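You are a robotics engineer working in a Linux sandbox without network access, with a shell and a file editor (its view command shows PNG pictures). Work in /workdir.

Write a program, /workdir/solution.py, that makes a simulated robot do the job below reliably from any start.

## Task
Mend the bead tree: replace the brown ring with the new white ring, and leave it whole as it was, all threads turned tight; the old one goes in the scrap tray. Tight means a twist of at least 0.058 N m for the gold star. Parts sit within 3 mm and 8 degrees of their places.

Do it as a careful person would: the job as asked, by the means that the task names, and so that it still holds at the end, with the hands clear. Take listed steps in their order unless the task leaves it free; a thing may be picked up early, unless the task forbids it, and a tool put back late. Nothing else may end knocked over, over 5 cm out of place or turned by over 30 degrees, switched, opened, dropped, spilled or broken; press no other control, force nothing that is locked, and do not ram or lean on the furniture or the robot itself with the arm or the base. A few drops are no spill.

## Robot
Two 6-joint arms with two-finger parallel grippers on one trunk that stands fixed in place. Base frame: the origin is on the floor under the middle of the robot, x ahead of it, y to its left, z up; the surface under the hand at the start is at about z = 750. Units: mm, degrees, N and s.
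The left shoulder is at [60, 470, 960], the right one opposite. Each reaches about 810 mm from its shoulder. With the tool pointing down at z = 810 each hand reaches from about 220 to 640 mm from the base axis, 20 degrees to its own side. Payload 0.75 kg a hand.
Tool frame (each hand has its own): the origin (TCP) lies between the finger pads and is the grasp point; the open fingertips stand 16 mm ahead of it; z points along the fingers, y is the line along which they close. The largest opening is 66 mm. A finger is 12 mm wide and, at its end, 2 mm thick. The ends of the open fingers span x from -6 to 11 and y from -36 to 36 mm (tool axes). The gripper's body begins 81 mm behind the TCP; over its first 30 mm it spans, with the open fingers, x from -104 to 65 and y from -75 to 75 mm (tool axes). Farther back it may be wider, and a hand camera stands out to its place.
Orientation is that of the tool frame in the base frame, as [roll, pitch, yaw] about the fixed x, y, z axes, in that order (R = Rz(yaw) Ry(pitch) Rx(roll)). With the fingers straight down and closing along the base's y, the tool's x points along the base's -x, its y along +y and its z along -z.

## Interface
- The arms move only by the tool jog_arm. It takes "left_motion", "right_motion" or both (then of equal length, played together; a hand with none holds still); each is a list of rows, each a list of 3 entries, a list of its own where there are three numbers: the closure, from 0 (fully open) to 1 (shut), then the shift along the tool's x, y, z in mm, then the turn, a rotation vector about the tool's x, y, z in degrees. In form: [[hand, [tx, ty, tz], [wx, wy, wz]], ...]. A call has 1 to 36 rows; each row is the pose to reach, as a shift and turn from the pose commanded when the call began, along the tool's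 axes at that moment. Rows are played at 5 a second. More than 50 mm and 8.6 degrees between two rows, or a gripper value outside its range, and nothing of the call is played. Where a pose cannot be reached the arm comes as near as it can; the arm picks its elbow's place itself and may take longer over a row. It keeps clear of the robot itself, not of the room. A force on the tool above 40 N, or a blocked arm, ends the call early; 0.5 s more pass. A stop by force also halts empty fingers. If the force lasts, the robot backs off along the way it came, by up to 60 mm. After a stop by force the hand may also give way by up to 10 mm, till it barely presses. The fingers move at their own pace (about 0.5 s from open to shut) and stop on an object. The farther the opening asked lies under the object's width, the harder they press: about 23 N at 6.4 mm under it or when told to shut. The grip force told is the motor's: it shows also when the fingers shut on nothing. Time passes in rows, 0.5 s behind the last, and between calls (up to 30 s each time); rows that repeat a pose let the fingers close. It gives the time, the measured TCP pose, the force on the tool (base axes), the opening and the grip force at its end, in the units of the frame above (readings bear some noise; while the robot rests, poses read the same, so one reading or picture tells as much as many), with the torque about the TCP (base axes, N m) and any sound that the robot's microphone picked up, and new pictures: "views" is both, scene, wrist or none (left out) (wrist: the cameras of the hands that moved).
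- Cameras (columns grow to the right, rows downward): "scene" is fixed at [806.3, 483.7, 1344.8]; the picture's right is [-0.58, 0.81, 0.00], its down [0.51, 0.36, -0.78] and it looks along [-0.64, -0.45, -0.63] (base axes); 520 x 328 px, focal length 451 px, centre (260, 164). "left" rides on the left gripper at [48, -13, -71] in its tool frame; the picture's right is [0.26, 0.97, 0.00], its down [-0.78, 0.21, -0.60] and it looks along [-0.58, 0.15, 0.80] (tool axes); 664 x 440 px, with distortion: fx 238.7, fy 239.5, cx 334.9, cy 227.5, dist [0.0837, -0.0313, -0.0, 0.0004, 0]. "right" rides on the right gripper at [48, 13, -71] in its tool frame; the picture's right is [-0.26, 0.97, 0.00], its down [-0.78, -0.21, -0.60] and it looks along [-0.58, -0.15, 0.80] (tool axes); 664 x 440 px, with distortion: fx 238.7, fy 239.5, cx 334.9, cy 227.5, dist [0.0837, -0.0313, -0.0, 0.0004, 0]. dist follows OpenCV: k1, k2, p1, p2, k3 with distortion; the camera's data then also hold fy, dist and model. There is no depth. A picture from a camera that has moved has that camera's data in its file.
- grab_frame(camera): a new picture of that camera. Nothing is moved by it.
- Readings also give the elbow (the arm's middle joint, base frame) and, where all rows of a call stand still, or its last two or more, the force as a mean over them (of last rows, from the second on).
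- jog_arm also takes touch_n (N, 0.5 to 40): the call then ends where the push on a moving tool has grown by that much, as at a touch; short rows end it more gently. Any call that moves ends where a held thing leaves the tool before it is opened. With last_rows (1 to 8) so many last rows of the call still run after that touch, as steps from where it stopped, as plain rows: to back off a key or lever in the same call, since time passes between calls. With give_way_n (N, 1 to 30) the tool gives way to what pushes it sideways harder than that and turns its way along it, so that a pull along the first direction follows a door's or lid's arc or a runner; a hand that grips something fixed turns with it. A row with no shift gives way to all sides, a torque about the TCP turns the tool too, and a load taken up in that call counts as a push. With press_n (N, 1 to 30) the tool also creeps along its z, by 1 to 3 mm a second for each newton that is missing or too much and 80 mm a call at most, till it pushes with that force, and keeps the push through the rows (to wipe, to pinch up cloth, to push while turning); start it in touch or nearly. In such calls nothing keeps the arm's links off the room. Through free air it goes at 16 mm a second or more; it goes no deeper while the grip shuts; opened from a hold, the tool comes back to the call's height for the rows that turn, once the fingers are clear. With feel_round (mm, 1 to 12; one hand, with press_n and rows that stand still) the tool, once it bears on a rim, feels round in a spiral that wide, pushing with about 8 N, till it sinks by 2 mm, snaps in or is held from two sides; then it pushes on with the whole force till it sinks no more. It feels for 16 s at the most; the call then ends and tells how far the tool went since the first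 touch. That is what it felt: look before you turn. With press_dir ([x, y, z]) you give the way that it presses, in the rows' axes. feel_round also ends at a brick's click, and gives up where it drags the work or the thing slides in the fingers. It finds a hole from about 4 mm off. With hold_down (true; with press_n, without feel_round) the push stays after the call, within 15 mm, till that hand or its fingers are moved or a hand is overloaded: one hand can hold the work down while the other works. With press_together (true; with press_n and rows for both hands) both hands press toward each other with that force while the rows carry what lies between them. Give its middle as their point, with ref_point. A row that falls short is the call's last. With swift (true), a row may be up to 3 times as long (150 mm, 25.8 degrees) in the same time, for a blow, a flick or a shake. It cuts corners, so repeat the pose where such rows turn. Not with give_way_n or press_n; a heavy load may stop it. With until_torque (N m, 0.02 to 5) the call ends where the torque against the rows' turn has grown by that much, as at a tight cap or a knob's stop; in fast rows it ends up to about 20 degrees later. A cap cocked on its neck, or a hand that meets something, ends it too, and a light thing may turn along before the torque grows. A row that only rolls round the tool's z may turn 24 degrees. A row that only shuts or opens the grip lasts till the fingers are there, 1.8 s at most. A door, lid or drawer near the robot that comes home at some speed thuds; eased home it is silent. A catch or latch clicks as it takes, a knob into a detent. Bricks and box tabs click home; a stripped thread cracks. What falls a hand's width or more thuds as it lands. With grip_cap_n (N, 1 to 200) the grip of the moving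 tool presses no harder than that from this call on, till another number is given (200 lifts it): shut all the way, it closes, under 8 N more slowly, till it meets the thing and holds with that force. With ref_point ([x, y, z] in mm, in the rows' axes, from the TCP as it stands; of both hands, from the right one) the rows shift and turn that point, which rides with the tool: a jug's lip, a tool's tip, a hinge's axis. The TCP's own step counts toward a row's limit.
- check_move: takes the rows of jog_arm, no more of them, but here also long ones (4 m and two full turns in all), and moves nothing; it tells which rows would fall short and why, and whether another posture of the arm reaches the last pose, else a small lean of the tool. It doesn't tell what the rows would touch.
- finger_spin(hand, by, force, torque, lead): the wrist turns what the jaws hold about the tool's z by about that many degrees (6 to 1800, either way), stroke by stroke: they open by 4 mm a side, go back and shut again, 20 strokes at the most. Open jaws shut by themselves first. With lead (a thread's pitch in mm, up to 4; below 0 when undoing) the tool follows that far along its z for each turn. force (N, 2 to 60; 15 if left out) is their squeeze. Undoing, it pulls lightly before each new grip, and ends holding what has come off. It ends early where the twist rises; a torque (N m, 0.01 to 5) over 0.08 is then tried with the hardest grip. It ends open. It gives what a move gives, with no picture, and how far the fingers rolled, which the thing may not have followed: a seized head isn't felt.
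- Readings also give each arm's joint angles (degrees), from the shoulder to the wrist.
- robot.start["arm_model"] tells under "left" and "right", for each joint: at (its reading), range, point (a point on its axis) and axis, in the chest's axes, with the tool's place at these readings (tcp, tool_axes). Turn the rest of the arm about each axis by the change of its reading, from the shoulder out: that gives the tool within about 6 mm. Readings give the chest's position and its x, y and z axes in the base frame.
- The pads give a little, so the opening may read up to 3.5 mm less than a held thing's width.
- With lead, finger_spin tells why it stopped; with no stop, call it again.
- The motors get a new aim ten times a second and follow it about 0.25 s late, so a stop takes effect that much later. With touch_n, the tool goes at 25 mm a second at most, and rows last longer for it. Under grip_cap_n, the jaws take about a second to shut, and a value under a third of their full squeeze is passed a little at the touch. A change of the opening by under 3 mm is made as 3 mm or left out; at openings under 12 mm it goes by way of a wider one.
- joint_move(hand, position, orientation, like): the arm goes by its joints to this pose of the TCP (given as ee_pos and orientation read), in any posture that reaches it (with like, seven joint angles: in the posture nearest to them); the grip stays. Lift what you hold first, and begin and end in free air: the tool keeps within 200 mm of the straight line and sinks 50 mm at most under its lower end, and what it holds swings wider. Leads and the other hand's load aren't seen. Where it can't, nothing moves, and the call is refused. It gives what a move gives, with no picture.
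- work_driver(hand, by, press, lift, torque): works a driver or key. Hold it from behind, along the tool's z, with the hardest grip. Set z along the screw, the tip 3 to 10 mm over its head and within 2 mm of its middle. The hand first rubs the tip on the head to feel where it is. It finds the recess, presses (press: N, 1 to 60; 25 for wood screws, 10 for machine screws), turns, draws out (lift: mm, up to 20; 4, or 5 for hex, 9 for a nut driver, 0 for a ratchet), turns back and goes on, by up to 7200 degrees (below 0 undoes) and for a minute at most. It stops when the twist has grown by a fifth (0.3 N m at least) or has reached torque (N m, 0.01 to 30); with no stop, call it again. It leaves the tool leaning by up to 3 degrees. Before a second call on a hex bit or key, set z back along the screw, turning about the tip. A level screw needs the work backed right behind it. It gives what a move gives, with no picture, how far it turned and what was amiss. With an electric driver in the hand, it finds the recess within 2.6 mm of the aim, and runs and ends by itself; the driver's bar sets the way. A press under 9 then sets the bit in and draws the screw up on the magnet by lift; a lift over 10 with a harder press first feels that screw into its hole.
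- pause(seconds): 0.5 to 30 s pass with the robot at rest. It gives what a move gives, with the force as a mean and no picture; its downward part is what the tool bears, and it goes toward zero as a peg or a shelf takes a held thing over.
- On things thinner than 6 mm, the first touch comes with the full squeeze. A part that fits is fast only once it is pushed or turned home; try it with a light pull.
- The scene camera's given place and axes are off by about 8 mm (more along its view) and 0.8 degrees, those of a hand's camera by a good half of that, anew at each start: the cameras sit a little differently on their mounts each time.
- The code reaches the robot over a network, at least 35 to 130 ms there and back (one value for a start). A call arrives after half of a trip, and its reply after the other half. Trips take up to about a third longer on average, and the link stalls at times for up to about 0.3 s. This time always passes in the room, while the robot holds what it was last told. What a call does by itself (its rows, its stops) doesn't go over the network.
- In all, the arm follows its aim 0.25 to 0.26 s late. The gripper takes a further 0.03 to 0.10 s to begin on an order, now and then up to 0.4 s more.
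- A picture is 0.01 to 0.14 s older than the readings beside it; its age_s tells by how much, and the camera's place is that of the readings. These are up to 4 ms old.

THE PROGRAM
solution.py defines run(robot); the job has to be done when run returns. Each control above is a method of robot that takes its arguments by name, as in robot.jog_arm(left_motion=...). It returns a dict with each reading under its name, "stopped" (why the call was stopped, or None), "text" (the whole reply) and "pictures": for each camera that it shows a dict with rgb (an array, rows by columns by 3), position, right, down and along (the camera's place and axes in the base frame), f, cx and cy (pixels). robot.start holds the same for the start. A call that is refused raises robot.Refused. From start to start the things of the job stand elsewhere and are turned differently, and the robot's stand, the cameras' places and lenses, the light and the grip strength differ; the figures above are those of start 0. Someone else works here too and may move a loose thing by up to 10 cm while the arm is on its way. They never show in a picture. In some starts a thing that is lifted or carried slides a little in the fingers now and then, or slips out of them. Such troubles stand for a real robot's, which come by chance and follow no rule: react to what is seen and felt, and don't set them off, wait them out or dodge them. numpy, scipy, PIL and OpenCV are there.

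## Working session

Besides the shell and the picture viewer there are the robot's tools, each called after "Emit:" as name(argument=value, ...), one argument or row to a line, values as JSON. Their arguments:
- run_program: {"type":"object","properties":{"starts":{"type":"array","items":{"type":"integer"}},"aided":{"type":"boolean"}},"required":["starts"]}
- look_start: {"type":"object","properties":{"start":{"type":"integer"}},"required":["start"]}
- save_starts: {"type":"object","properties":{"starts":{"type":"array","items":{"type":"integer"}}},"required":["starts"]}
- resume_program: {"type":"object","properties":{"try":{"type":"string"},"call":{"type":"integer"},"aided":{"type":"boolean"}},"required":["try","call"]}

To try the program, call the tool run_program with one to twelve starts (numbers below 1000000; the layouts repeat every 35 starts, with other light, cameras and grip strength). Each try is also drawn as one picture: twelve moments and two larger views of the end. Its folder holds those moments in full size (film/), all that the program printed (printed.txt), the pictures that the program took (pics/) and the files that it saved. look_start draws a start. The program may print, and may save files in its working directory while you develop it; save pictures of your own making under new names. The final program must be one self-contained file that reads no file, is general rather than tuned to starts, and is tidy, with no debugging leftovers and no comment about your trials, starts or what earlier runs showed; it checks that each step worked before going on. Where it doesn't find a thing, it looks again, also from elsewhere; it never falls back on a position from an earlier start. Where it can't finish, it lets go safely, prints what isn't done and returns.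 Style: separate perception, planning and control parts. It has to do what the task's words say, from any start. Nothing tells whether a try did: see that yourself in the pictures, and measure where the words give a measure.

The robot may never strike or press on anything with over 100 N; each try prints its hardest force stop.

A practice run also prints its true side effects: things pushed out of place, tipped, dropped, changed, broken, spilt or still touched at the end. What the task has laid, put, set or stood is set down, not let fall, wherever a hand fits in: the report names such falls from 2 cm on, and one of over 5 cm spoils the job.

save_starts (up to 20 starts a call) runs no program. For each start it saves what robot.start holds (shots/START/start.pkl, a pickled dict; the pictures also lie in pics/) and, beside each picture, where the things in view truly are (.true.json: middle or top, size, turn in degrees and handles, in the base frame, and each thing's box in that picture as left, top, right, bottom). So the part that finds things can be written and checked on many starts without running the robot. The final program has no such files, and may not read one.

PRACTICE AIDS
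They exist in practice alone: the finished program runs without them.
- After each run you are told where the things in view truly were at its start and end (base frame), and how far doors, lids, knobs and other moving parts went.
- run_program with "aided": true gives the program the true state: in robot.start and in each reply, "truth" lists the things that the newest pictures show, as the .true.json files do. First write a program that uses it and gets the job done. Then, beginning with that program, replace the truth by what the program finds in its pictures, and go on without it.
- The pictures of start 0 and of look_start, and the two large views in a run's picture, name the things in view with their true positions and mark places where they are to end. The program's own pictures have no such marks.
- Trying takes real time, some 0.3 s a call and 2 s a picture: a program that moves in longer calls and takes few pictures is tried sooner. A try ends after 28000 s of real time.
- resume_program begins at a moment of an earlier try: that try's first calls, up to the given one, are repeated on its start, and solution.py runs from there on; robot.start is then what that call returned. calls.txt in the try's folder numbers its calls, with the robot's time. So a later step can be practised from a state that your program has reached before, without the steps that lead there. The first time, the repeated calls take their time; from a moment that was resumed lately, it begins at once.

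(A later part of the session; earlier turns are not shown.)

```bash
cd /workdir; cat src/f_job.py
```

```text
# ---------------------------------------------------------------------------
# The job
# ---------------------------------------------------------------------------

class Job:
    """Takes the tree apart down to the brown ring and builds it up again, with one hand."""

    TRIES = 5
    STROKES = 30
    STAR_OPENING = 40.0
    PRESS = 8.0             # N on the star while it is turned
    SNUG, TIGHT = 0.08, 0.14        # N m
    SEARCH = [(0, 0), (0, 0), (1.3, 0), (-1.3, 0), (0, 1.3), (0, -1.3),
              (2.3, 1), (-2.3, -1), (-1, 2.3), (1, -2.3), (2, -1.7), (-2, 1.7)]

    def __init__(self, robot):
        self.robot = robot
        self.hands = [Hand(robot, side) for side in ("left", "right")]
        self.hand = self.hands[0]
        self.table = TABLE_HEIGHT
        self.tree = Tree(np.eye(4))
        self.home = None        # where the tree stood at first
        self.tray = None
        self.places = {}        # where loose things were last seen
        self.load = None        # (shape, pose in the tool) of what the fingers hold

    def steps(self):
        """The job as (what it achieves, action)s."""
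        upper = (TOP_RING, BLUE_RING, RED_RING)
        return ([("finding the tree", self.prepare)]
                + [(f"taking off the {part.name}", partial(self.set_aside, part)) for part in (STAR, *upper)]
                + [("putting the brown ring in the scrap tray", self.scrap)]
                + [(f"putting on the {ring.name}", partial(self.put_on, ring)) for ring in (WHITE_RING, *upper[::-1])]
                + [("screwing the gold star on tight", self.crown)])

    def attempt(self, action):
        for _ in range(self.TRIES):
            try:
                return action()
            except (Mishap, self.robot.Refused) as mishap:
                print(f"Trying again: {mishap}")
                self.recover()
        raise Trouble("it went wrong too often")

    def recover(self):
        """Find out whether the load is still held, and get the hand up into free air."""
        hand = self.hand
        hand.rest(2)
        if self.load and hand.opening < self.load[0].width - 4:
            self.places[self.load[0]] = hand.pose[:3, 3]
            self.load = None
        if not self.load and hand.closure == 1:
            hand.jaws(hand.opening + 14)
        self.rise()

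    # --- getting about -----------------------------------------------------

    def rise(self):
        lift = self.table + TRAVEL_HEIGHT - self.hand.pose[2, 3]
        if lift > 8:
            self.hand.move(shift(z=lift) @ self.hand.pose, 12.0)

    def travel(self, target):
        """Go up, across and down to a pose."""
        self.rise()
        lift = self.table + TRAVEL_HEIGHT - target[2, 3]
        if lift > 8:
            self.hand.move(shift(z=lift) @ target)
        self.hand.move(target, 12.0 if lift > 8 else 25.0)

    def withdraw(self, hand):
        hand.move(down([320.0, 0.8 * hand.arm.shoulder[1], self.table + 290]))

    def scene_view(self):
        return View(self.robot.grab_frame(camera="scene")["pictures"]["scene"])

    def overview(self, place):
        self.travel(overview_pose(self.hand, place, self.table))
        return self.hand.look()

    def overviews(self, near, spot):
        """Views round a place, then round the places that spot finds from the scene camera, then all over."""
        for offset in ((0, 0), (-70, 0), (70, 0)):
            yield self.overview(near[:2] + offset)
        self.withdraw(self.hand)
        for place in spot(self.scene_view()):
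            yield self.overview(place)
        for offset in ((0, 150), (0, -150), (-110, 150), (-110, -150), (110, 150), (110, -150), (-50, 320), (-50, -320)):
            yield self.overview(self.tree.at[:2] + offset)

    # --- finding things ----------------------------------------------------

    def prepare(self):
        """Choose the hand that reaches the tree best, and get to know its camera."""
        for hand in self.hands:
            self.withdraw(hand)
        views = [self.scene_view()] + [View(hand.picture()) for hand in self.hands]
        views += [View(picture) for picture in self.robot.start["pictures"].values()]
        sightings = [found for view in views for found in spot_trees(view, self.tree.model, self.table)]
        self.tree.frame = max(sightings, key=lambda found: found[0])[1] if sightings else shift(400, 0, self.table)
        self.hand = max(self.hands, key=lambda hand: hand.spare_reach(down(self.tree.at)))
        self.calibrate()
        self.find_tree()
        self.home = self.tree.at
        rings = spot_rings(views[0], WHITE_RING, self.table)
        self.places[WHITE_RING] = rings[0][1] if rings else self.tree.at
        self.tray = spot_tray(views[0], self.table)

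    def calibrate(self):
        hand = self.hand
        for offset in ((-120, 140), (-120, -140), (-60, 220), (-160, 0)):
            self.travel(pulled_in(hand, down(self.tree.at + [*offset, 170])))
            pictures = []
            for opening in (FULL_OPENING, 33.0):
                hand.jaws(opening)
                pictures.append((hand.picture(), hand.opening))
            hand.mount, quality = find_mount(pictures, hand.side)
            hand.jaws(FULL_OPENING)
            if quality > 0.75:
                return
        raise Trouble("the fingertips are not clear in the hand's camera")

    def find_tree(self):
        """Search for the tree and measure it."""
        tree = self.tree

        def spot(view):
            return [frame[:2, 3] for _, frame in spot_trees(view, tree.model, self.table)]

        for view in self.overviews(tree.at, spot):
            for place in spot(view)[:2]:
                tree.frame = shift(*place, self.table - TABLE_LEVEL) @ pose(tree.frame[:3, :3])
                self.travel(pulled_in(self.hand, down([place[0] - 10, place[1], self.table + TRAVEL_HEIGHT + 15]), 5))
                if self.survey_tree(40.0, 8.0) and self.look_at_tree():
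                    return
        raise Trouble("the tree is not to be found")

    def look_at_tree(self):
        """Measure the tree from where its rod or star shows well."""
        high = self.tree.top is STAR
        target = down(self.tree.at + ([-15, 0, 103] if high else [-32, 0, 75]))
        if np.linalg.norm(self.hand.pose[:2, 3] - self.tree.at[:2]) > 50:
            self.travel(target)
        else:
            self.hand.move(shift(z=max(target[2, 3] - self.hand.pose[2, 3], 0)) @ self.hand.pose, 10.0)
            self.hand.move(target, 15.0)
        self.hand.rest()
        return self.survey_tree(14.0, 1.5)

    def survey_tree(self, reach, tilt):
        """Measure the tree from here; as it stands upright, this also shows how the hand leans."""
        hand, tree = self.hand, self.tree
        fit = tree.survey(hand.look(), reach, tilt)
        if fit.match < 0.5:
            return False
        in_tool = inverse(hand.pose) @ fit.frame
        hand.lean = aligning(fit.axis, UP) @ hand.lean
        fit.frame = hand.pose @ in_tool
        tree.accept(fit)
        self.table = tree.at[2] + TABLE_LEVEL
        return True

    def check_tree(self):
        if not self.look_at_tree():
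            self.find_tree()

    def track_tree(self, reach=0.0):
        """Measure the tree and the load in one picture."""
        view = self.hand.look()
        fit = self.tree.track(view, self.measure_load(view, self.tree.bodies), reach)
        if fit.match < 0.4:
            raise Mishap("the tree is not where it was")
        self.tree.accept(fit)

    def measure_load(self, view, others=()):
        """Bring the load's pose in the tool up to date; returns it as a list of bodies."""
        if not self.load:
            return []
        shape, held = self.load
        parts, frame = [(shape, np.eye(4))], self.hand.pose @ held
        fit = refine(view, frame, parts, others, (1.5, 1.5, 1.5, 2, 2, 5), reaches=(3, 2, 1.5))
        if fit.match < 0.6:
            frame, _ = slide(view, frame, parts, others, 10.0, (-4, 0, 4))
            fit = max(fit, refine(view, frame, parts, others, (4, 4, 4, 10, 10, 15)), key=lambda f: f.match)
        if fit.match < 0.35:
            raise Mishap(f"the {shape.name} is not seen in the fingers")
        self.load = shape, inverse(self.hand.pose) @ fit.frame
        return fit.bodies

    def free_spot(self):
        tree, toward = self.tree, np.sign(self.hand.arm.shoulder[1])
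        for offset in ((-75, 170), (-75, 290), (20, 170), (-75, -170)):
            view = self.overview(tree.at[:2] + np.multiply(offset, [1, toward]))
            spot = parking_spot(self.hand, Clearance(view, self.table), tree, self.table)
            if spot is not None:
                return spot
        raise Trouble("there is no room on the table")

    def find_tray(self):
        def spot(view):
            tray = spot_tray(view, self.table)
            return [] if tray is None else [tray[:2, 3]]

        for view in self.overviews(self.tree.at if self.tray is None else self.tray[:3, 3], spot):
            self.tray = spot_tray(view, self.table)
            if self.tray is not None:
                return
        raise Trouble("the scrap tray is not to be found")

    # --- picking up and setting down ---------------------------------------

    def pinch(self, shape):
        self.hand.jaws(0)
        if not shape.width - 3.5 < self.hand.opening < shape.width + 2.5:
            raise Mishap(f"the fingers missed the {shape.name}")

    def grip(self, shape, frame):
        """Shut the fingers on a part that lies between them, and take it as the load."""
        self.pinch(shape)
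        held = inverse(self.hand.pose) @ frame
        held[1, 3] = 0
        self.load = shape, held

    def release(self):
        self.hand.jaws(self.opening_for(self.load[0]))
        self.load = None

    def opening_for(self, shape):
        return self.STAR_OPENING if shape is STAR else min(shape.width + 14, FULL_OPENING)

    def pick_up(self, shape):
        """Get a part into the fingers, wherever it is."""
        if self.load:
            return
        if self.tree.top is shape:
            self.unscrew() if shape is STAR else self.lift_off(shape)
        else:
            self.lift_from_table(shape)

    def lift_off(self, ring):
        hand, tree = self.hand, self.tree
        self.check_tree()
        hand.jaws(self.opening_for(ring))
        hand.move(down(tree.on_rod(ROD_TOP + 12), 0, RING_GRIP), 12.0)
        self.track_tree(8.0)
        hand.move(down(tree.top_frame[:3, 3], 0, RING_GRIP), 6.0)
        self.track_tree()
        hand.settle(down(tree.top_frame[:3, 3], 0, RING_GRIP), across=1.0)
        self.grip(ring, tree.top_frame)
        tree.parts.pop()
        hand.move(shift(z=tree.on_rod(ROD_TOP + 14)[2] - apply(hand.pose, RING_GRIP)[2]) @ hand.pose, 4.0)

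    def lift_from_table(self, shape):
        hand = self.hand
        point = STAR_GRIP if shape is STAR else RING_GRIP

        def spot(view):
            found = spot_stars(view, self.table) if shape is STAR else spot_rings(view, shape, self.table)
            return [place for _, place in found if np.linalg.norm(place - self.tree.at[:2]) > 40]

        for view in self.overviews(self.places[shape], spot):
            fits = [fit_loose(view, shape, [*place, self.table - underside(shape)[2]]) for place in spot(view)]
            fit = max(fits, key=lambda f: f.match, default=None)
            if fit and fit.match > 0.55:
                break
        else:
            raise Trouble(f"the {shape.name} is not to be found")
        at = view.on_level(view.project(fit.at), self.table - underside(shape)[2])[0]
        self.places[shape] = at
        if shape is STAR:
            yaw = flat_grip_yaw(hand, at, heading_of(fit.frame), self.tree)
        else:
            clearance = Clearance(view, self.table, at[:2], shape.width / 2 + 9)
            yaw = ring_grip_yaw(hand, clearance, self.tree, shape, at)
        hand.jaws(self.opening_for(shape))
        self.travel(hand.within_reach(down(at, yaw, point), point) @ shift(z=-50))
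        for reach, back in ((25.0, 22.0), (6.0, 0.0), (3.0, 0.0)):
            fit = fit_loose(hand.look(), shape, at, reach)
            if fit.match < 0.55:
                raise Mishap(f"the {shape.name} is not where it was")
            at = fit.at
            if shape is STAR:
                yaw += wrap(heading_of(fit.frame) - yaw, 180)
            target = hand.within_reach(down(at, yaw, point), point) @ shift(z=-back)
            hand.move(target, 6.0) if reach > 3 else hand.settle(target, across=0.6 if shape is STAR else 1.0)
        self.grip(shape, fit.frame)
        hand.move(shift(z=15) @ hand.pose, 4.0)
        self.measure_load(hand.look())

    def set_down(self, spot, yaw=0.0):
        """Lower the load until the surface at a spot bears it, and let go."""
        hand = self.hand
        shape, held = self.load
        point = apply(held, underside(shape))
        target = hand.within_reach(placing(held, underside(shape), spot, yaw), point)
        sag = shape.width / 2 * np.linalg.norm((target @ held)[:2, 2])
        self.travel(shift(z=sag + 30) @ target)
        self.measure_load(hand.look())
        hand.move(shift(z=sag + 8) @ target, 6.0)
        if hand.lower(point, spot - [0, 0, 14], 2.5) or apply(hand.pose, point)[2] > spot[2] + sag + 9:
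            raise Mishap(f"the {shape.name} finds no level place")
        self.places[shape] = spot
        self.release()
        hand.move(hand.pose @ shift(z=-25), 6.0)

    def set_aside(self, shape):
        spot = self.free_spot()
        self.pick_up(shape)
        self.set_down(spot, wrap(heading_of(self.hand.pose), 180) if shape is STAR else 0.0)

    def scrap(self):
        hand = self.hand
        self.find_tray()
        self.pick_up(BROWN_RING)
        self.travel(pulled_in(hand, down([self.tray[0, 3] + 25, self.tray[1, 3], self.table + TRAVEL_HEIGHT + 20]), 5))
        self.tray = spot_tray(hand.look(), self.table)
        if self.tray is None:
            raise Mishap("the scrap tray is not where it was")
        spot = self.tray[:3, 3]
        self.set_down(spot, flat_grip_yaw(hand, spot, heading_of(self.tray) + 90, self.tree))

    # --- the rod -----------------------------------------------------------

    def thread_on(self, depth, taken):
        """Lower the load's hole this deep onto the rod, at one place after another until it has taken."""
        hand, tree = self.hand, self.tree
        bottom = underside(self.load[0])

        def hover(height):
            return placing(self.load[1], bottom, tree.on_rod(ROD_TOP + height))

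        def sink(offset, height, give):
            hand.lower(apply(self.load[1], bottom), tree.on_rod(ROD_TOP + height) + [*offset, 0], 1.4, give)

        self.travel(hover(20))
        self.track_tree(15.0)
        for offset in self.SEARCH:
            hand.move(shift(*offset) @ hover(8), 4.0)
            self.track_tree()
            sink(offset, 2.5, 12.0)
            self.track_tree()
            sink(offset, -depth, 5.5)
            self.track_tree(5.0)
            if taken():
                return
            hand.move(shift(z=ROD_TOP + 14 - self.load_height()) @ hand.pose, 4.0)
        raise Mishap("the hole does not find the rod")

    def load_height(self):
        """Height of the load's underside on the tree."""
        shape, held = self.load
        return apply(inverse(self.tree.frame) @ self.hand.pose @ held, underside(shape))[2]

    def put_on(self, ring):
        hand, tree = self.hand, self.tree
        self.check_tree()
        self.pick_up(ring)
        self.thread_on(5.5, lambda: self.load_height() < ROD_TOP - 3.5)
        seat = RING_HEIGHT * (len(tree.parts) - 0.5)
        point = apply(self.load[1], underside(ring))
        hand.lower(point, tree.on_rod(seat - 1), 3.0)
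        self.track_tree()
        if self.load_height() > seat + 4:
            raise Mishap(f"the {ring.name} sticks on the rod")
        spun = heading_of(inverse(tree.frame) @ hand.pose @ self.load[1])
        self.release()
        tree.parts.append((ring, shift(z=seat + RING_HEIGHT / 2) @ spin(spun)))
        self.check_tree()

    # --- the star ----------------------------------------------------------

    def star_grip(self, yaw=0.0):
        """The tool upright over the rod, with the fingertips at the foot of the star's plate."""
        return down(self.tree.on_rod(self.tree.parts[-1][1][2, 3]), yaw, STAR_GRIP)

    def reach_for_star(self):
        """Bring the open fingers down round the star on the tree."""
        self.check_tree()
        self.hand.jaws(self.STAR_OPENING)
        self.hand.move(shift(z=12) @ self.star_grip(), 10.0)
        self.track_tree(8.0)
        self.hand.move(self.star_grip(), 5.0)

    def take_star(self, sense):
        """Centre on the star and shut the fingers on it; returns how far it can be turned this way."""
        hand, tree = self.hand, self.tree
        hand.roll_to_yaw(0.0)
        self.track_tree(6.0)
        hand.settle(self.star_grip(heading_of(hand.pose)), across=0.8, along=1.5, tilt=0.8)
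        angle = hand.roll_angle + wrap(heading_of(tree.top_frame) - heading_of(hand.pose), 180)
        options = [a for a in angle + np.arange(-360, 361, 180) if abs(a) < hand.ROLL_LIMIT]
        hand.roll(hand.roll_angle - max(options, key=lambda a: sense * a))
        self.pinch(STAR)
        return hand.ROLL_LIMIT + sense * hand.roll_angle

    def turn_star(self, degrees, **options):
        """Turn the star clockwise, pressing so that the plinth stays put; tells whether a twist ended it."""
        hand = self.hand
        before = hand.roll_angle
        hand.bear_down(self.PRESS)
        stopped = hand.roll(degrees, **options)
        hand.rest(2)
        self.tree.turn_star(before - hand.roll_angle)
        return stopped

    def star_lifts(self):
        """Pull lightly at the pinched star: it becomes the load if it comes away from the rod."""
        hand, tree = self.hand, self.tree
        star, start = tree.parts[-1], hand.pose
        self.load = STAR, inverse(start) @ tree.top_frame
        tree.parts.pop()
        hand.move(shift(z=7) @ start, 2.0)
        self.track_tree(5.0)
        if self.load_height() > STAR_FREE + 3:
            return True
        tree.parts.append(star)
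        self.load = None
        hand.move(start, 2.0)
        return False

    def draw_tree_near(self):
        """Slide the tree by its star toward the shoulder, if the upright hand barely reaches it."""
        hand, tree = self.hand, self.tree
        if hand.spare_reach(self.star_grip()) > hand.SPARE_REACH + 2:
            return
        self.reach_for_star()
        self.track_tree()
        upright = self.star_grip(wrap(heading_of(tree.top_frame), 180))
        hand.settle(hand.within_reach(upright, hinge=upright[:3, 1]))
        self.pinch(STAR)
        way = pulled_in(hand, upright, hand.SPARE_REACH + 12)[:3, 3] - upright[:3, 3]
        hand.move(shift(*way) @ hand.pose, 3.0)
        tree.frame = shift(*way) @ tree.frame
        hand.jaws(self.STAR_OPENING)

    def unscrew(self):
        hand, tree = self.hand, self.tree
        self.check_tree()
        self.draw_tree_near()
        self.reach_for_star()
        for _ in range(self.STROKES):
            self.turn_star(-self.take_star(-1))
            if tree.parts[-1][1][2, 3] >= STAR_FREE and self.star_lifts():
                hand.move(shift(z=8) @ hand.pose, 3.0)
                return
            hand.jaws(self.STAR_OPENING)
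        raise Trouble("the star does not come off")

    def start_thread(self):
        """Turn the star on the tip of the rod, back and then forward; tells whether the thread holds it."""
        hand, tree = self.hand, self.tree
        if self.load_height() > ROD_TOP + 1:
            return False
        hand.roll(hand.roll_angle - hand.ROLL_LIMIT)
        heading = heading_of(inverse(tree.frame) @ hand.pose @ self.load[1])
        tree.parts.append((STAR, shift(z=STAR_FREE) @ spin(heading)))
        self.load = None
        self.turn_star(2 * hand.ROLL_LIMIT)
        if not self.star_lifts():
            return True
        hand.roll_to_yaw(0.0)
        return False

    def crown(self):
        hand, tree = self.hand, self.tree
        if tree.top is STAR:
            self.reach_for_star()
        else:
            self.check_tree()
            self.pick_up(STAR)
            self.thread_on(4.0, self.start_thread)
        snug = False
        for _ in range(self.STROKES):
            hand.jaws(self.STAR_OPENING)
            room = self.take_star(1)
            if not snug:
                snug = self.turn_star(room, pace=12.0, until_torque=self.SNUG)
            elif self.turn_star(90.0, pace=3.0, until_torque=self.TIGHT):
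                break
            else:
                snug = False
        else:
            raise Trouble("the star does not get tight")
        way = (self.home - tree.at) * [1, 1, 0]
        if np.linalg.norm(way) > 8:
            hand.move(pulled_in(hand, shift(*way) @ hand.pose, hand.SPARE_REACH), 3.0)
        hand.jaws(self.STAR_OPENING)
        self.rise()
        self.check_tree()


def run(robot):
    job = Job(robot)
    for name, action in job.steps():
        job.attempt(action)
```

```bash
cd /workdir; cat dev/wrap.py dev/build.py dev/exp.py dev/show.sh dev/lib.py dev/mont.py dev/mkres.py; ls runs; ls runs/020_start15
```

```text
# ---- development wrapper ----
import pickle, functools, traceback, time as _time
np.set_printoptions(precision=2, suppress=True, linewidth=200)
PAD = 1500; MOVES = []; LOG = []; STACK = []; JOB = [None]; CALLS = [0]
NAMES = {'large green ring': 'large green bead ring', 'red ring': 'red bead ring', 'blue ring': 'blue bead ring', 'small green ring': 'small green bead ring'}
def _tr(rep, *names):
    out = []
    for n in names:
        for t in rep.get('truth') or []:
            if t['name'] == NAMES.get(n, n) and 'centre' in t: out.append('%s %s y%.0f t%.0f' % (n[:7], np.array(t['centre']).astype(int).tolist(), t['yaw'], t['tilt'])); break
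    return ' | '.join(out)
def say(*a):
    h = JOB[0].hand; print('%4d %4.0f' % (CALLS[0], h.reply['time_s']), ' ' * len(STACK), *a)
class Spy:
    def __init__(self, robot): self._r = robot; self.start = robot.start; self.Refused = robot.Refused
    def __getattr__(self, n):
        f = getattr(self._r, n)
        def g(**k):
            r = f(**k); CALLS[0] += 1
            if JOB[0] and n != 'grab_frame':
                sd = JOB[0].hand.side; MOVES.append(dict(call=CALLS[0], t=r['time_s'], tag='/'.join(STACK), q=r[sd + '_joint angles'], f=r[sd + '_ft_force'], tq=r[sd + '_wrist_torque'], pos=r[sd + '_ee_pos'], w=r[sd + '_width'], stopped=r.get('stopped'), text=r['text'] if r.get('stopped') or 'sound' in r['text'] or 'hear' in r['text'] else None))
            if r.get('stopped'): say('STOP', r['stopped'][:130], 'q', np.round(r[JOB[0].hand.side + '_joint angles']), 'F', r[JOB[0].hand.side + '_ft_force'])
            odd = [x for x in r if 'reach' in x or 'sound' in x or 'heard' in x]
            if odd: say('NOTE', [(x[:60], str(r[x])[:80]) for x in odd])
            if n == 'grab_frame' and JOB[0]:
                j = JOB[0]; h = j.hand; p = dict(r['pictures'][k['camera']]); p['rgb'] = cv2.imencode('.png', p['rgb'])[1]
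                LOG.append(dict(tag='/'.join(STACK), call=CALLS[0], cam=k['camera'], pic=p, pose=h.pose, mount=h.mount, opening=h.opening, truth=r.get('truth'), state=state(j)))
            return r
        return g
def state(j):
    h = j.hand
    return dict(side=h.side, mount=h.mount.tolist(), lean=h.lean.tolist(), closure=h.closure, lead=(h.aim - h.angles).tolist(), table=float(j.table), frame=j.tree.frame.tolist(),
                parts=[(s.name, p.tolist()) for s, p in j.tree.parts], places={s.name: np.array(p).tolist() for s, p in j.places.items()},
                load=j.load and (j.load[0].name, j.load[1].tolist()), extra={k: (v.tolist() if isinstance(v, np.ndarray) else v) for k, v in vars(j).items() if k in ('tray', 'home', 'tight')})
SHAPES = {s.name: s for s in (BASE_RING, BROWN_RING, WHITE_RING, RED_RING, BLUE_RING, TOP_RING, STAR)}
def restore(j, s):
    j.hand = h = [x for x in j.hands if x.side == s['side']][0]
    h.mount, h.lean, h.closure, h.aim, j.table, j.tree.frame = np.array(s['mount']), np.array(s['lean']), s['closure'], h.angles + s['lead'], s['table'], np.array(s['frame'])
    j.tree.parts = [(SHAPES[n], np.array(p)) for n, p in s['parts']]; j.places = {SHAPES[n]: np.array(p) for n, p in s['places'].items()}
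    j.load = s['load'] and (SHAPES[s['load'][0]], np.array(s['load'][1]))
    for k, v in s['extra'].items(): setattr(j, k, np.array(v) if isinstance(v, list) else v)
def trace(cls, name, after=None):
    f = getattr(cls, name)
    @functools.wraps(f)
    def g(self, *a, **k):
        label = name + ''.join(':' + x.name for x in a if isinstance(x, Shape))
        if after is None: say(label)
        STACK.append(label)
        try: r = f(self, *a, **k)
        finally: STACK.pop()
        if after: after(self, r, *a)
        return r
    setattr(cls, name, g)
def _rel(j):
    if not j.load: return ''
    s, held = j.load; p = apply(j.hand.pose @ held, underside(s)) - j.tree.on_rod(ROD_TOP)
    return 'rel %s held %s %s' % (p, held[:3, 3], np.degrees(held[:2, 2]))
for n in ('prepare', 'find_tree', 'set_aside', 'scrap', 'put_on', 'crown', 'lift_from_table', 'lift_off', 'unscrew', 'thread_on', 'set_down', 'recover', 'find_tray', 'draw_tree_near', 'start_thread', 'stand_up'):
    if hasattr(Job, n): trace(Job, n)
trace(Job, 'calibrate', lambda j, r: say('mount', j.hand.side, j.hand.mount[:3, 3]))
trace(Job, 'survey_tree', lambda j, r, *a: say('survey', r, j.tree.at, 'lean', turn_of(j.hand.lean), 'off', np.array([p[:2, 3] for _, p in j.tree.parts]).ravel(), _tr(j.hand.reply, 'black marble plinth')))
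trace(Job, 'track_tree', lambda j, r, *a: say('track', j.tree.at, _rel(j)))
trace(Job, 'free_spot', lambda j, r: say('spot', r))
trace(Job, 'grip', lambda j, r, s, f: say('grip', j.hand.opening, j.load[1][:3, 3], _tr(j.hand.reply, s.name)))
trace(Job, 'release', lambda j, r: say('released at', j.hand.pose[:3, 3], 'table %.1f' % j.table))
trace(Job, 'turn_star', lambda j, r, d: say('turned %.0f' % d, r, 'z %.1f' % j.tree.parts[-1][1][2, 3], 'hd %.0f' % heading_of(j.tree.frame), 'q6 %.0f' % j.hand.roll_angle, _tr(j.hand.reply, 'gold star', 'black marble plinth')))
trace(Job, 'star_lifts', lambda j, r: say('lifts', r))
def _fits(owner, name):
    f = getattr(owner, name) if owner else globals()[name]
    def g(*a, **k):
        r = f(*a, **k); LOG[-1].setdefault('fits', []).append((name, r.frame, [(s.name, p) for s, p in r.parts], r.edges.points, r.edges.found & (abs(r.edges.offset) < .8)))
        say('  ~', name, r.parts[0][0].name if name == 'fit_loose' else '', '%.2f' % r.match, r.at, np.degrees(r.axis[:2]), ' '.join('%.1f' % r.edges.match(i) for i in range(len(r.parts))) if owner else ''); return r
    setattr(owner, name, g) if owner else globals().__setitem__(name, g)
_fits(Tree, 'survey'); _fits(Tree, 'track'); _fits(None, 'fit_loose')
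_init = Job.__init__
def _job_init(self, robot):
    if RESUME: robot.start.update(RESUME['model'])
    _init(self, robot); JOB[0] = self
    if RESUME: restore(self, RESUME['state']); CALLS[0] = RESUME['call']
Job.__init__ = _job_init
_steps = Job.steps
Job.steps = lambda self: _steps(self)[RESUME['step']:] if RESUME else _steps(self)
_run = run
def run(robot):
    try: (EXPERIMENT or _run)(Spy(robot))
    except Exception: traceback.print_exc(limit=-3)
    finally:
        pickle.dump(dict(log=LOG, moves=MOVES, model={k: robot.start[k] for k in ('arm_model', 'chest position')}), open('log.pkl', 'wb'))
        print(' ' * PAD)
"""build.py [final] | [run call step [experiment.py]]"""
import sys,glob,pickle
src=''.join(open(f).read().rstrip('\n')+'\n\n\n' for f in sorted(glob.glob('/workdir/src/[a-y]_*.py'))).rstrip('\n')+'\n'
a=sys.argv[1:]
if a!=['final']:
    res=None; exp='EXPERIMENT = None\n'
    if len(a)>=3:
        L=pickle.load(open(f'/workdir/runs/{a[0]}/log.pkl','rb')); e=[x for x in L['log'] if x['call']==int(a[1])][0]
        res=dict(model=L['model'],state=e['state'],call=e['call'],step=int(a[2]))
    if len(a) in (1,4): exp=open('/workdir/dev/'+a[-1]).read()
    src+='RESUME = %r\n'%res+open('/workdir/dev/wrap.py').read()+exp
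compile(src,'solution.py','exec'); open('/workdir/solution.py','w').write(src)
def EXPERIMENT(robot):
    j = Job(robot); j.attempt(j.prepare); j.attempt(partial(j.set_aside, STAR)); j.attempt(j.crown)
#!/bin/bash
# show.sh run [from [to]] : compact printout
awk -v a=${2:-0} -v b=${3:-99999} '{ if ($1 ~ /^[0-9]+$/) c=$1; if (c>=a && c<=b) print }' /workdir/runs/$1/printed.txt | grep -v "${HIDE:-~}" | sed -E 's/ off \[[^]]*\]//; s/ +/ /g; s/\[ /[/g; s/([0-9]\.[0-9])[0-9]/\1/g; s/gold st/star/; s/black m/plinth/' | grep -v '^ *$' | cut -c1-${W:-170}
import glob, pickle, sys, time
for f in sorted(glob.glob('/workdir/src/[a-y]_*.py')): exec(compile(open(f).read(), f, 'exec'))
np.set_printoptions(precision=2, suppress=True, linewidth=160)
from mont import montage, crop
def toolpose(st, side): return pose(Rotation.from_euler('xyz', st[side+'_orientation'], degrees=True).as_matrix(), st[side+'_ee_pos'])
def draw(view, fits, size=120, k=4, centre=None, gamma=.75):
    c = np.round(view.project(fits[0].edges.points).mean(0) if centre is None else centre)
    im = crop(np.clip(view.rgb, 0, 255).astype(np.uint8), c[0], c[1], size, size, k, gamma)
    for f in fits:
        e = f.edges
        for u, o, ok in zip(view.project(e.points), e.offset, e.found):
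            q = np.round((u - c + size // 2 + .5) * k - .5).astype(int)
            cv2.rectangle(im, (int(q[0]), int(q[1])), (int(q[0]) + 1, int(q[1]) + 1), (255, 255, 255) if ok and abs(o) < .8 else (255, 0, 255), -1)
    return im
import pickle,sys,numpy as np,cv2
def montage(ims,cols,path='/workdir/pics/m.png',labels=None):
    ims=[np.ascontiguousarray(i[:,:,::-1]) for i in ims]
    if labels:
        for i,l in zip(ims,labels): cv2.putText(i,str(l),(4,16),0,0.5,(0,255,255),1)
    while len(ims)%cols: ims.append(np.zeros_like(ims[0]))
    cv2.imwrite(path,np.vstack([np.hstack(ims[i:i+cols]) for i in range(0,len(ims),cols)]))
def crop(im,cx,cy,w,h,k,gamma=1.0):
    im=cv2.copyMakeBorder(im,300,300,300,300,0)
    c=im[int(cy)+300-h//2:int(cy)+300+h//2,int(cx)+300-w//2:int(cx)+300+w//2]
    c=cv2.resize(c,None,fx=k,fy=k,interpolation=cv2.INTER_CUBIC)
    return (255*(c/255.)**gamma).astype(np.uint8)
"""mkres.py run tag script : builds solution.py with the hand state of a logged snap embedded"""
import sys,pickle,base64,glob,numpy as np
run,tag,script=sys.argv[1:4]
L=pickle.load(open(f'/workdir/runs/{run}/log.pkl','rb')); e=[x for x in L if x['tag']==tag][-1]
s=int(run.split('start')[1]); st=pickle.load(open(f'/workdir/shots/{s}/start.pkl','rb'))
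state=dict(model={k:st[k] for k in ('arm_model','chest position')},mount=e['mount'].tolist(),lean=(e['pose'][:3,:3]@e['reading'][:3,:3].T).tolist(),opening=e['opening'])
src=''.join(open(f).read() for f in sorted(glob.glob('/workdir/src/[a-y]_*.py')))+open('/workdir/dev/dbg.py').read()
src+='\nSTATE=%r\n'%state+'''
def resumed(robot, closure):
    robot.start.update(STATE['model']); h = Hand(robot, 'left'); h.mount = np.array(STATE['mount']); h.lean = np.array(STATE['lean']); h.closure = closure
    return h
'''+open('/workdir/dev/'+script).read()
open('/workdir/solution.py','w').write(src); compile(src,'s','exec')
002_start1
004_start1
005_start1
005_start11
006_start1
007_start1
008_start1
009_start1
010_start1
011_start1
012_start1
013_start1
013_start11
014_start1
014_start15
015_start10
015_start11
015_start13
015_start16
015_start2
015_start20
015_start23
015_start24
015_start34
015_start69
015_start7
015_start9
016_start15
017_start15
018_start1
018_start11
018_start15
019_start1
019_start11
020_start11
020_start15
calls.txt
film
film.png
log.pkl
pics
printed.txt
solution.py
```

View /workdir/start0/pics/000_scene.png

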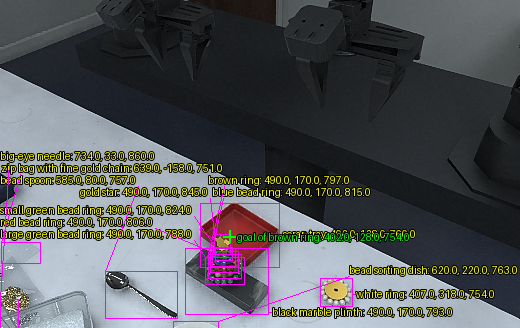

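```bash
cd /workdir; dev/show.sh 020_start15 | head -150
```

```text
 0 0 prepare
 11 13 mount left [48.4 -11.4 -72.7]
 11 13 find_tree
 15 17 survey True [440.7 3.6 798.6] lean [8.8 -3.3 0. ] plinth [440, 20, 793] y-90 t0
 19 20 survey True [436.7 11.1 792.7] lean [8.3 -2.7 -0.0] plinth [440, 20, 793] y-90 t0
 19 20 set_aside:starar
 21 23 spot [448. 152. 754.2]
 21 23 unscrew
 24 27 survey True [435.3 11.5 792.1] lean [8.2 -2.6 -0.0] plinth [440, 20, 793] y-90 t0
 24 27 draw_tree_near
 28 30 survey True [435.2 12.1 791.5] lean [8.1 -2.5 -0.0] plinth [440, 20, 793] y-90 t0
 31 33 track [436.0 12.5 792.0] 
 33 35 track [436.0 11.9 792.0] 
 40 44 turned -215 False z 40.7 hd 0 q6 170 star [442, 21, 846] y126 t0 | plinth [442, 21, 793] y-90 t0
 43 47 track [438.1 12.8 791.7] 
 50 56 turned -179 False z 41.1 hd 0 q6 170 star [442, 20, 846] y-54 t0 | plinth [442, 20, 793] y-90 t0
 53 59 track [438.4 13.0 791.8] 
 63 70 turned -180 False z 41.5 hd 0 q6 169 star [443, 20, 846] y125 t0 | plinth [443, 20, 793] y-90 t0
 66 72 track [439.1 12.5 793.1] 
 78 86 turned -181 False z 41.8 hd 0 q6 169 star [444, 20, 847] y-55 t0 | plinth [444, 20, 793] y-90 t0
 81 88 track [440.0 12.6 792.0] 
 95 103 turned -180 False z 42.2 hd -0 q6 170 star [444, 20, 847] y126 t0 | plinth [444, 20, 793] y-90 t0
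 98 106 track [440.7 12.7 791.9 ] 
 106 116 turned -180 False z 42.6 hd -1 q6 170 star [444, 21, 848] y-54 t0 | plinth [444, 21, 793] y-90 t0
 109 118 track [439.8 13.2 791.5 ] 
 121 131 turned -179 False z 43.0 hd -0 q6 169 star [444, 21, 848] y125 t0 | plinth [444, 21, 793] y-90 t0
 124 134 track [439.6 13.6 792. ] 
Trying again: the fingers missed the starar
 133 142 recover
 136 146 set_aside:starar
 138 148 spot [396. 200. 753.0]
 138 148 unscrew
 141 152 survey True [438.1 12.7 791.7] lean [8.0 -2.1 -0.0] plinth [444, 21, 793] y-90 t0
 141 152 draw_tree_near
 145 155 survey True [439.1 12.7 791.4] lean [8.1 -2.9 -0.0] plinth [444, 21, 793] y-90 t0
 148 158 track [440.2 12.9 791.5] 
 150 159 track [440.6 12.6 792.1] 
 161 171 turned -181 False z 43.4 hd 0 q6 170 star [449, 18, 849] y-54 t2 | plinth [447, 18, 793] y-90 t2
 164 174 track [442.2 9.8 792.7] 
 170 182 turned -179 False z 43.8 hd 0 q6 169 star [445, 18, 849] y125 t0 | plinth [445, 18, 793] y-90 t0
 173 185 track [441.6 10.1 792.4 ] 
 181 194 turned -179 False z 44.2 hd 0 q6 170 star [447, 18, 849] y-54 t1 | plinth [446, 18, 793] y-90 t1
 184 197 track [441.4 9.8 791.7] 
Trying again: the fingers missed the starar
 190 203 recover
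 193 207 set_aside:starar
 195 209 spot [404. 200. 752.9]
 195 209 unscrew
 198 213 survey True [440.2 8.9 791.8] lean [7.9 -2.9 -0.0] plinth [445, 18, 793] y-90 t0
 198 213 draw_tree_near
 202 216 survey True [440.8 9.3 792.0] lean [8.1 -3.2 0.0] plinth [445, 18, 793] y-90 t0
 205 219 track [442.4 9.7 791.9] 
 207 220 track [443.0 8.7 792.4 ] 
 220 234 turned -180 False z 44.8 hd -0 q6 170 star [445, 17, 849] y126 t0 | plinth [445, 17, 793] y-90 t0
 223 237 track [442.3 9.3 791.3] 
 231 247 turned -179 False z 45.1 hd 0 q6 170 star [445, 18, 850] y-54 t0 | plinth [445, 18, 793] y-90 t0
 234 250 track [443.1 10.6 791.3] 
Trying again: the fingers missed the starar
 243 258 recover
 246 262 set_aside:starar
 248 265 spot [400. 196. 753.5]
 248 265 unscrew
 251 268 survey True [441.4 9.7 791.9] lean [7.9 -2.6 -0.0] plinth [445, 18, 793] y-90 t0
 251 268 draw_tree_near
 255 271 survey True [441.7 10.1 791.6] lean [8.2 -3.2 0. ] plinth [445, 18, 793] y-90 t0
 258 274 track [443.3 10.6 791.5] 
 260 276 track [444.0 9.7 792.8 ] 
 266 284 turned -189 False z 45.1 hd -0 q6 170 star [446, 18, 850] y126 t1 | plinth [446, 18, 793] y-90 t0
 269 287 track [444.3 10.1 791.5] 
 286 304 turned -182 False z 45.3 hd -0 q6 170 star [447, 17, 852] y-54 t2 | plinth [446, 18, 793] y-90 t0
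 288 306 track [444.3 9.6 793.0] rel [1.4 -2.8 9.3] held [3.5 0.0 34.1] [-0.3 0.2]
 288 306 lifts True
 289 307 set_down
 300 323 released at [401. 195.4 786.4] table 753.2
 301 325 crown
 306 332 survey True [441.5 9.4 791.8] lean [7.6 -2.5 -0.0] plinth [446, 18, 793] y-90 t0
 306 332 lift_from_table:starar
 321 352 grip 5.5 [-0.1 0. 31.3] star [400, 201, 767] y122 t3
 323 353 thread_on
 327 360 track [443.8 8.7 792.2] rel [-2.2 0.9 13.4] held [1.4 -0.3 30.8] [-0.0 0.4]
 329 361 track [443.5 9.1 792.3] rel [-0.4 0.1 4.0] held [1.9 -0.3 30.8] [-1.5 0.5 ]
 332 363 track [443.4 9.8 792.4 ] rel [0.6 -0.0 2.7] held [2.2 -0.0 30.4] [-1.8 -0.3]
 337 366 track [443.1 9.9 791.5] rel [0.0 -0.5 7.9] held [2.0 -0.0 30.7] [-1.6 -0.1]
 337 366 start_thread
 340 369 track [442.9 10.2 791.8] rel [1.2 -0.2 7.5] held [1.5 0.0 31.5] [-1.5 -0.1]
 347 374 track [442.0 11.0 790.7] rel [-4.7 -1.1 7.7] held [5.4 -1.6 27.0] [-4.2 1.8]
 354 379 track [442.3 11.2 790.9] rel [1.8 -0.1 4.4] held [4.2 -0.9 28.5] [-3.4 1.0]
 354 379 start_thread
 357 382 track [442.0 11.4 790.5] rel [6.2 0.0 9.7 ] held [0.5 -0.0 32.2] [-0.0 0.4]
 362 385 track [442.0 10.8 790.9] rel [2.0 0.0 1.5] held [1.5 0.2 31.4] [-1.3 -0.6]
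 369 390 track [443.3 9.6 790.6] rel [-1.3 -0. -0.5] held [2.8 -0.3 31. ] [-3.8 0.6]
 369 390 start_thread
 373 398 turned 340 False z 44.6 hd -2 q6 -171 star [450, 16, 849] y-36 t1 | plinth [450, 17, 793] y28 t1
Trying again: the tree is not where it was
 375 399 recover
 377 402 crown
 381 411 survey False [443.3 9.6 790.6] lean [7.6 -2.5 -0.0] plinth [422, 18, 793] y146 t0
 381 411 find_tree
Traceback (most recent call last):
 File "solution.py", line 1264, in check_tree
 self.find_tree()
 File "solution.py", line 1645, in g
 try: r = f(self, *a, **k)
 File "solution.py", line 1235, in find_tree
 raise Trouble("the tree is not to be found")
<run_path>.Trouble: the tree is not to be found
```

```bash
cd /workdir; cat shots/15/pics/*scene.true.json 2>/dev/null | head -c 2500; ls shots/15 shots/15/pics
```

```text
{"time_s": 0.0, "things": [{"name": "large green bead ring", "centre": [440.0, 20.0, 788.0], "size": [57.0, 57.0, 9.0], "yaw": -90.0, "tilt": 0, "foot_top_z": [784.0, 793.0], "box": [217, 259, 255, 285]}, {"name": "white ring", "centre": [371.0, 129.0, 754.0], "size": [49.0, 49.0, 9.0], "yaw": 152.0, "tilt": 0, "foot_top_z": [750.0, 759.0], "box": [304, 281, 337, 310]}, {"name": "red bead ring", "centre": [440.0, 20.0, 806.0], "size": [41.0, 41.0, 9.0], "yaw": -90.0, "tilt": 0, "foot_top_z": [802.0, 811.0], "box": [222, 252, 250, 272]}, {"name": "blue bead ring", "centre": [440.0, 20.0, 815.0], "size": [33.0, 33.0, 9.0], "yaw": -90.0, "tilt": 0, "foot_top_z": [811.0, 820.0], "box": [224, 248, 247, 266]}, {"name": "small green bead ring", "centre": [440.0, 20.0, 824.0], "size": [26.0, 26.0, 9.0], "yaw": -90.0, "tilt": 0, "foot_top_z": [820.0, 829.0], "box": [227, 246, 244, 260]}, {"name": "gold star", "centre": [440.0, 20.0, 845.0], "size": [29.0, 14.0, 33.0],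 "yaw": -90.0, "tilt": 0, "foot_top_z": [829.0, 862.0], "box": [226, 233, 242, 253]}, {"name": "brown ring", "centre": [440.0, 20.0, 797.0], "size": [49.0, 49.0, 9.0], "yaw": -90.0, "tilt": 0, "foot_top_z": [793.0, 802.0], "box": [219, 255, 252, 278]}, {"name": "scrap tray", "top": [360.0, -130.0, 754.0], "size": [104.0, 84.0], "yaw": -90.0}, {"name": "scrap tray", "centre": [360.0, -130.0, 760.0], "size": [110.0, 90.0, 20.0], "yaw": -90.0, "tilt": 0, "foot_top_z": [750.0, 770.0], "box": [173, 183, 247, 239]}, {"name": "black marble plinth", "centre": [440.0, 20.0, 793.0], "size": [130.0, 46.0, 86.0], "yaw": -90.0, "tilt": 0, "foot_top_z": [750.0, 836.0], "box": [198, 247, 278, 318]}, {"name": "bead spoon", "centre": [535.0, -70.0, 757.0], "size": [140.0, 29.0, 14.0], "yaw": -85.0, "tilt": 0, "foot_top_z": [750.0, 764.0], "handles": [[533.0, -51.0, 757.0]], "box": [120, 262, 185, 314]}, {"name": "tare key", "centre": [544.0, 259.0, 768.0], "handles": [[544.0, 259.0, 769.0]], "moves": "slides", "axis": [0.0, 0.0, -1.0], "now": -0.0, "shut_open": [0.0, 2.0]}, {"name": "big-eye needle", "centre": [684.0, -117.0, 860.0], "size": [3.0, 4.0, 184.0], "yaw": -120.0, "tilt": 0, "foot_top_z": [768.0, 952.0], "box": [0, 245, 38, 324]}, {"name": "bead sorting dish", "centre": [570.0, 70.0, 763.0], "size": [108.0, 105.0, 25.0], "yaw": -90.0, "tilt": 0, "foot_top_z": [750.0, 775.0], "box": [169, 318, 223, 328]}, {"name": "zip bag with fine gold chain", "centre": [589.0, -308.0, 751.0], "size": [64.0, 39.0, 2.0], "yashots/15:
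pics
start.pkl

shots/15/pics:
000_left.json
000_left.png
000_left.true.json
000_right.json
000_right.png
000_right.true.json
000_scene.json
000_scene.png
000_scene.true.json
```

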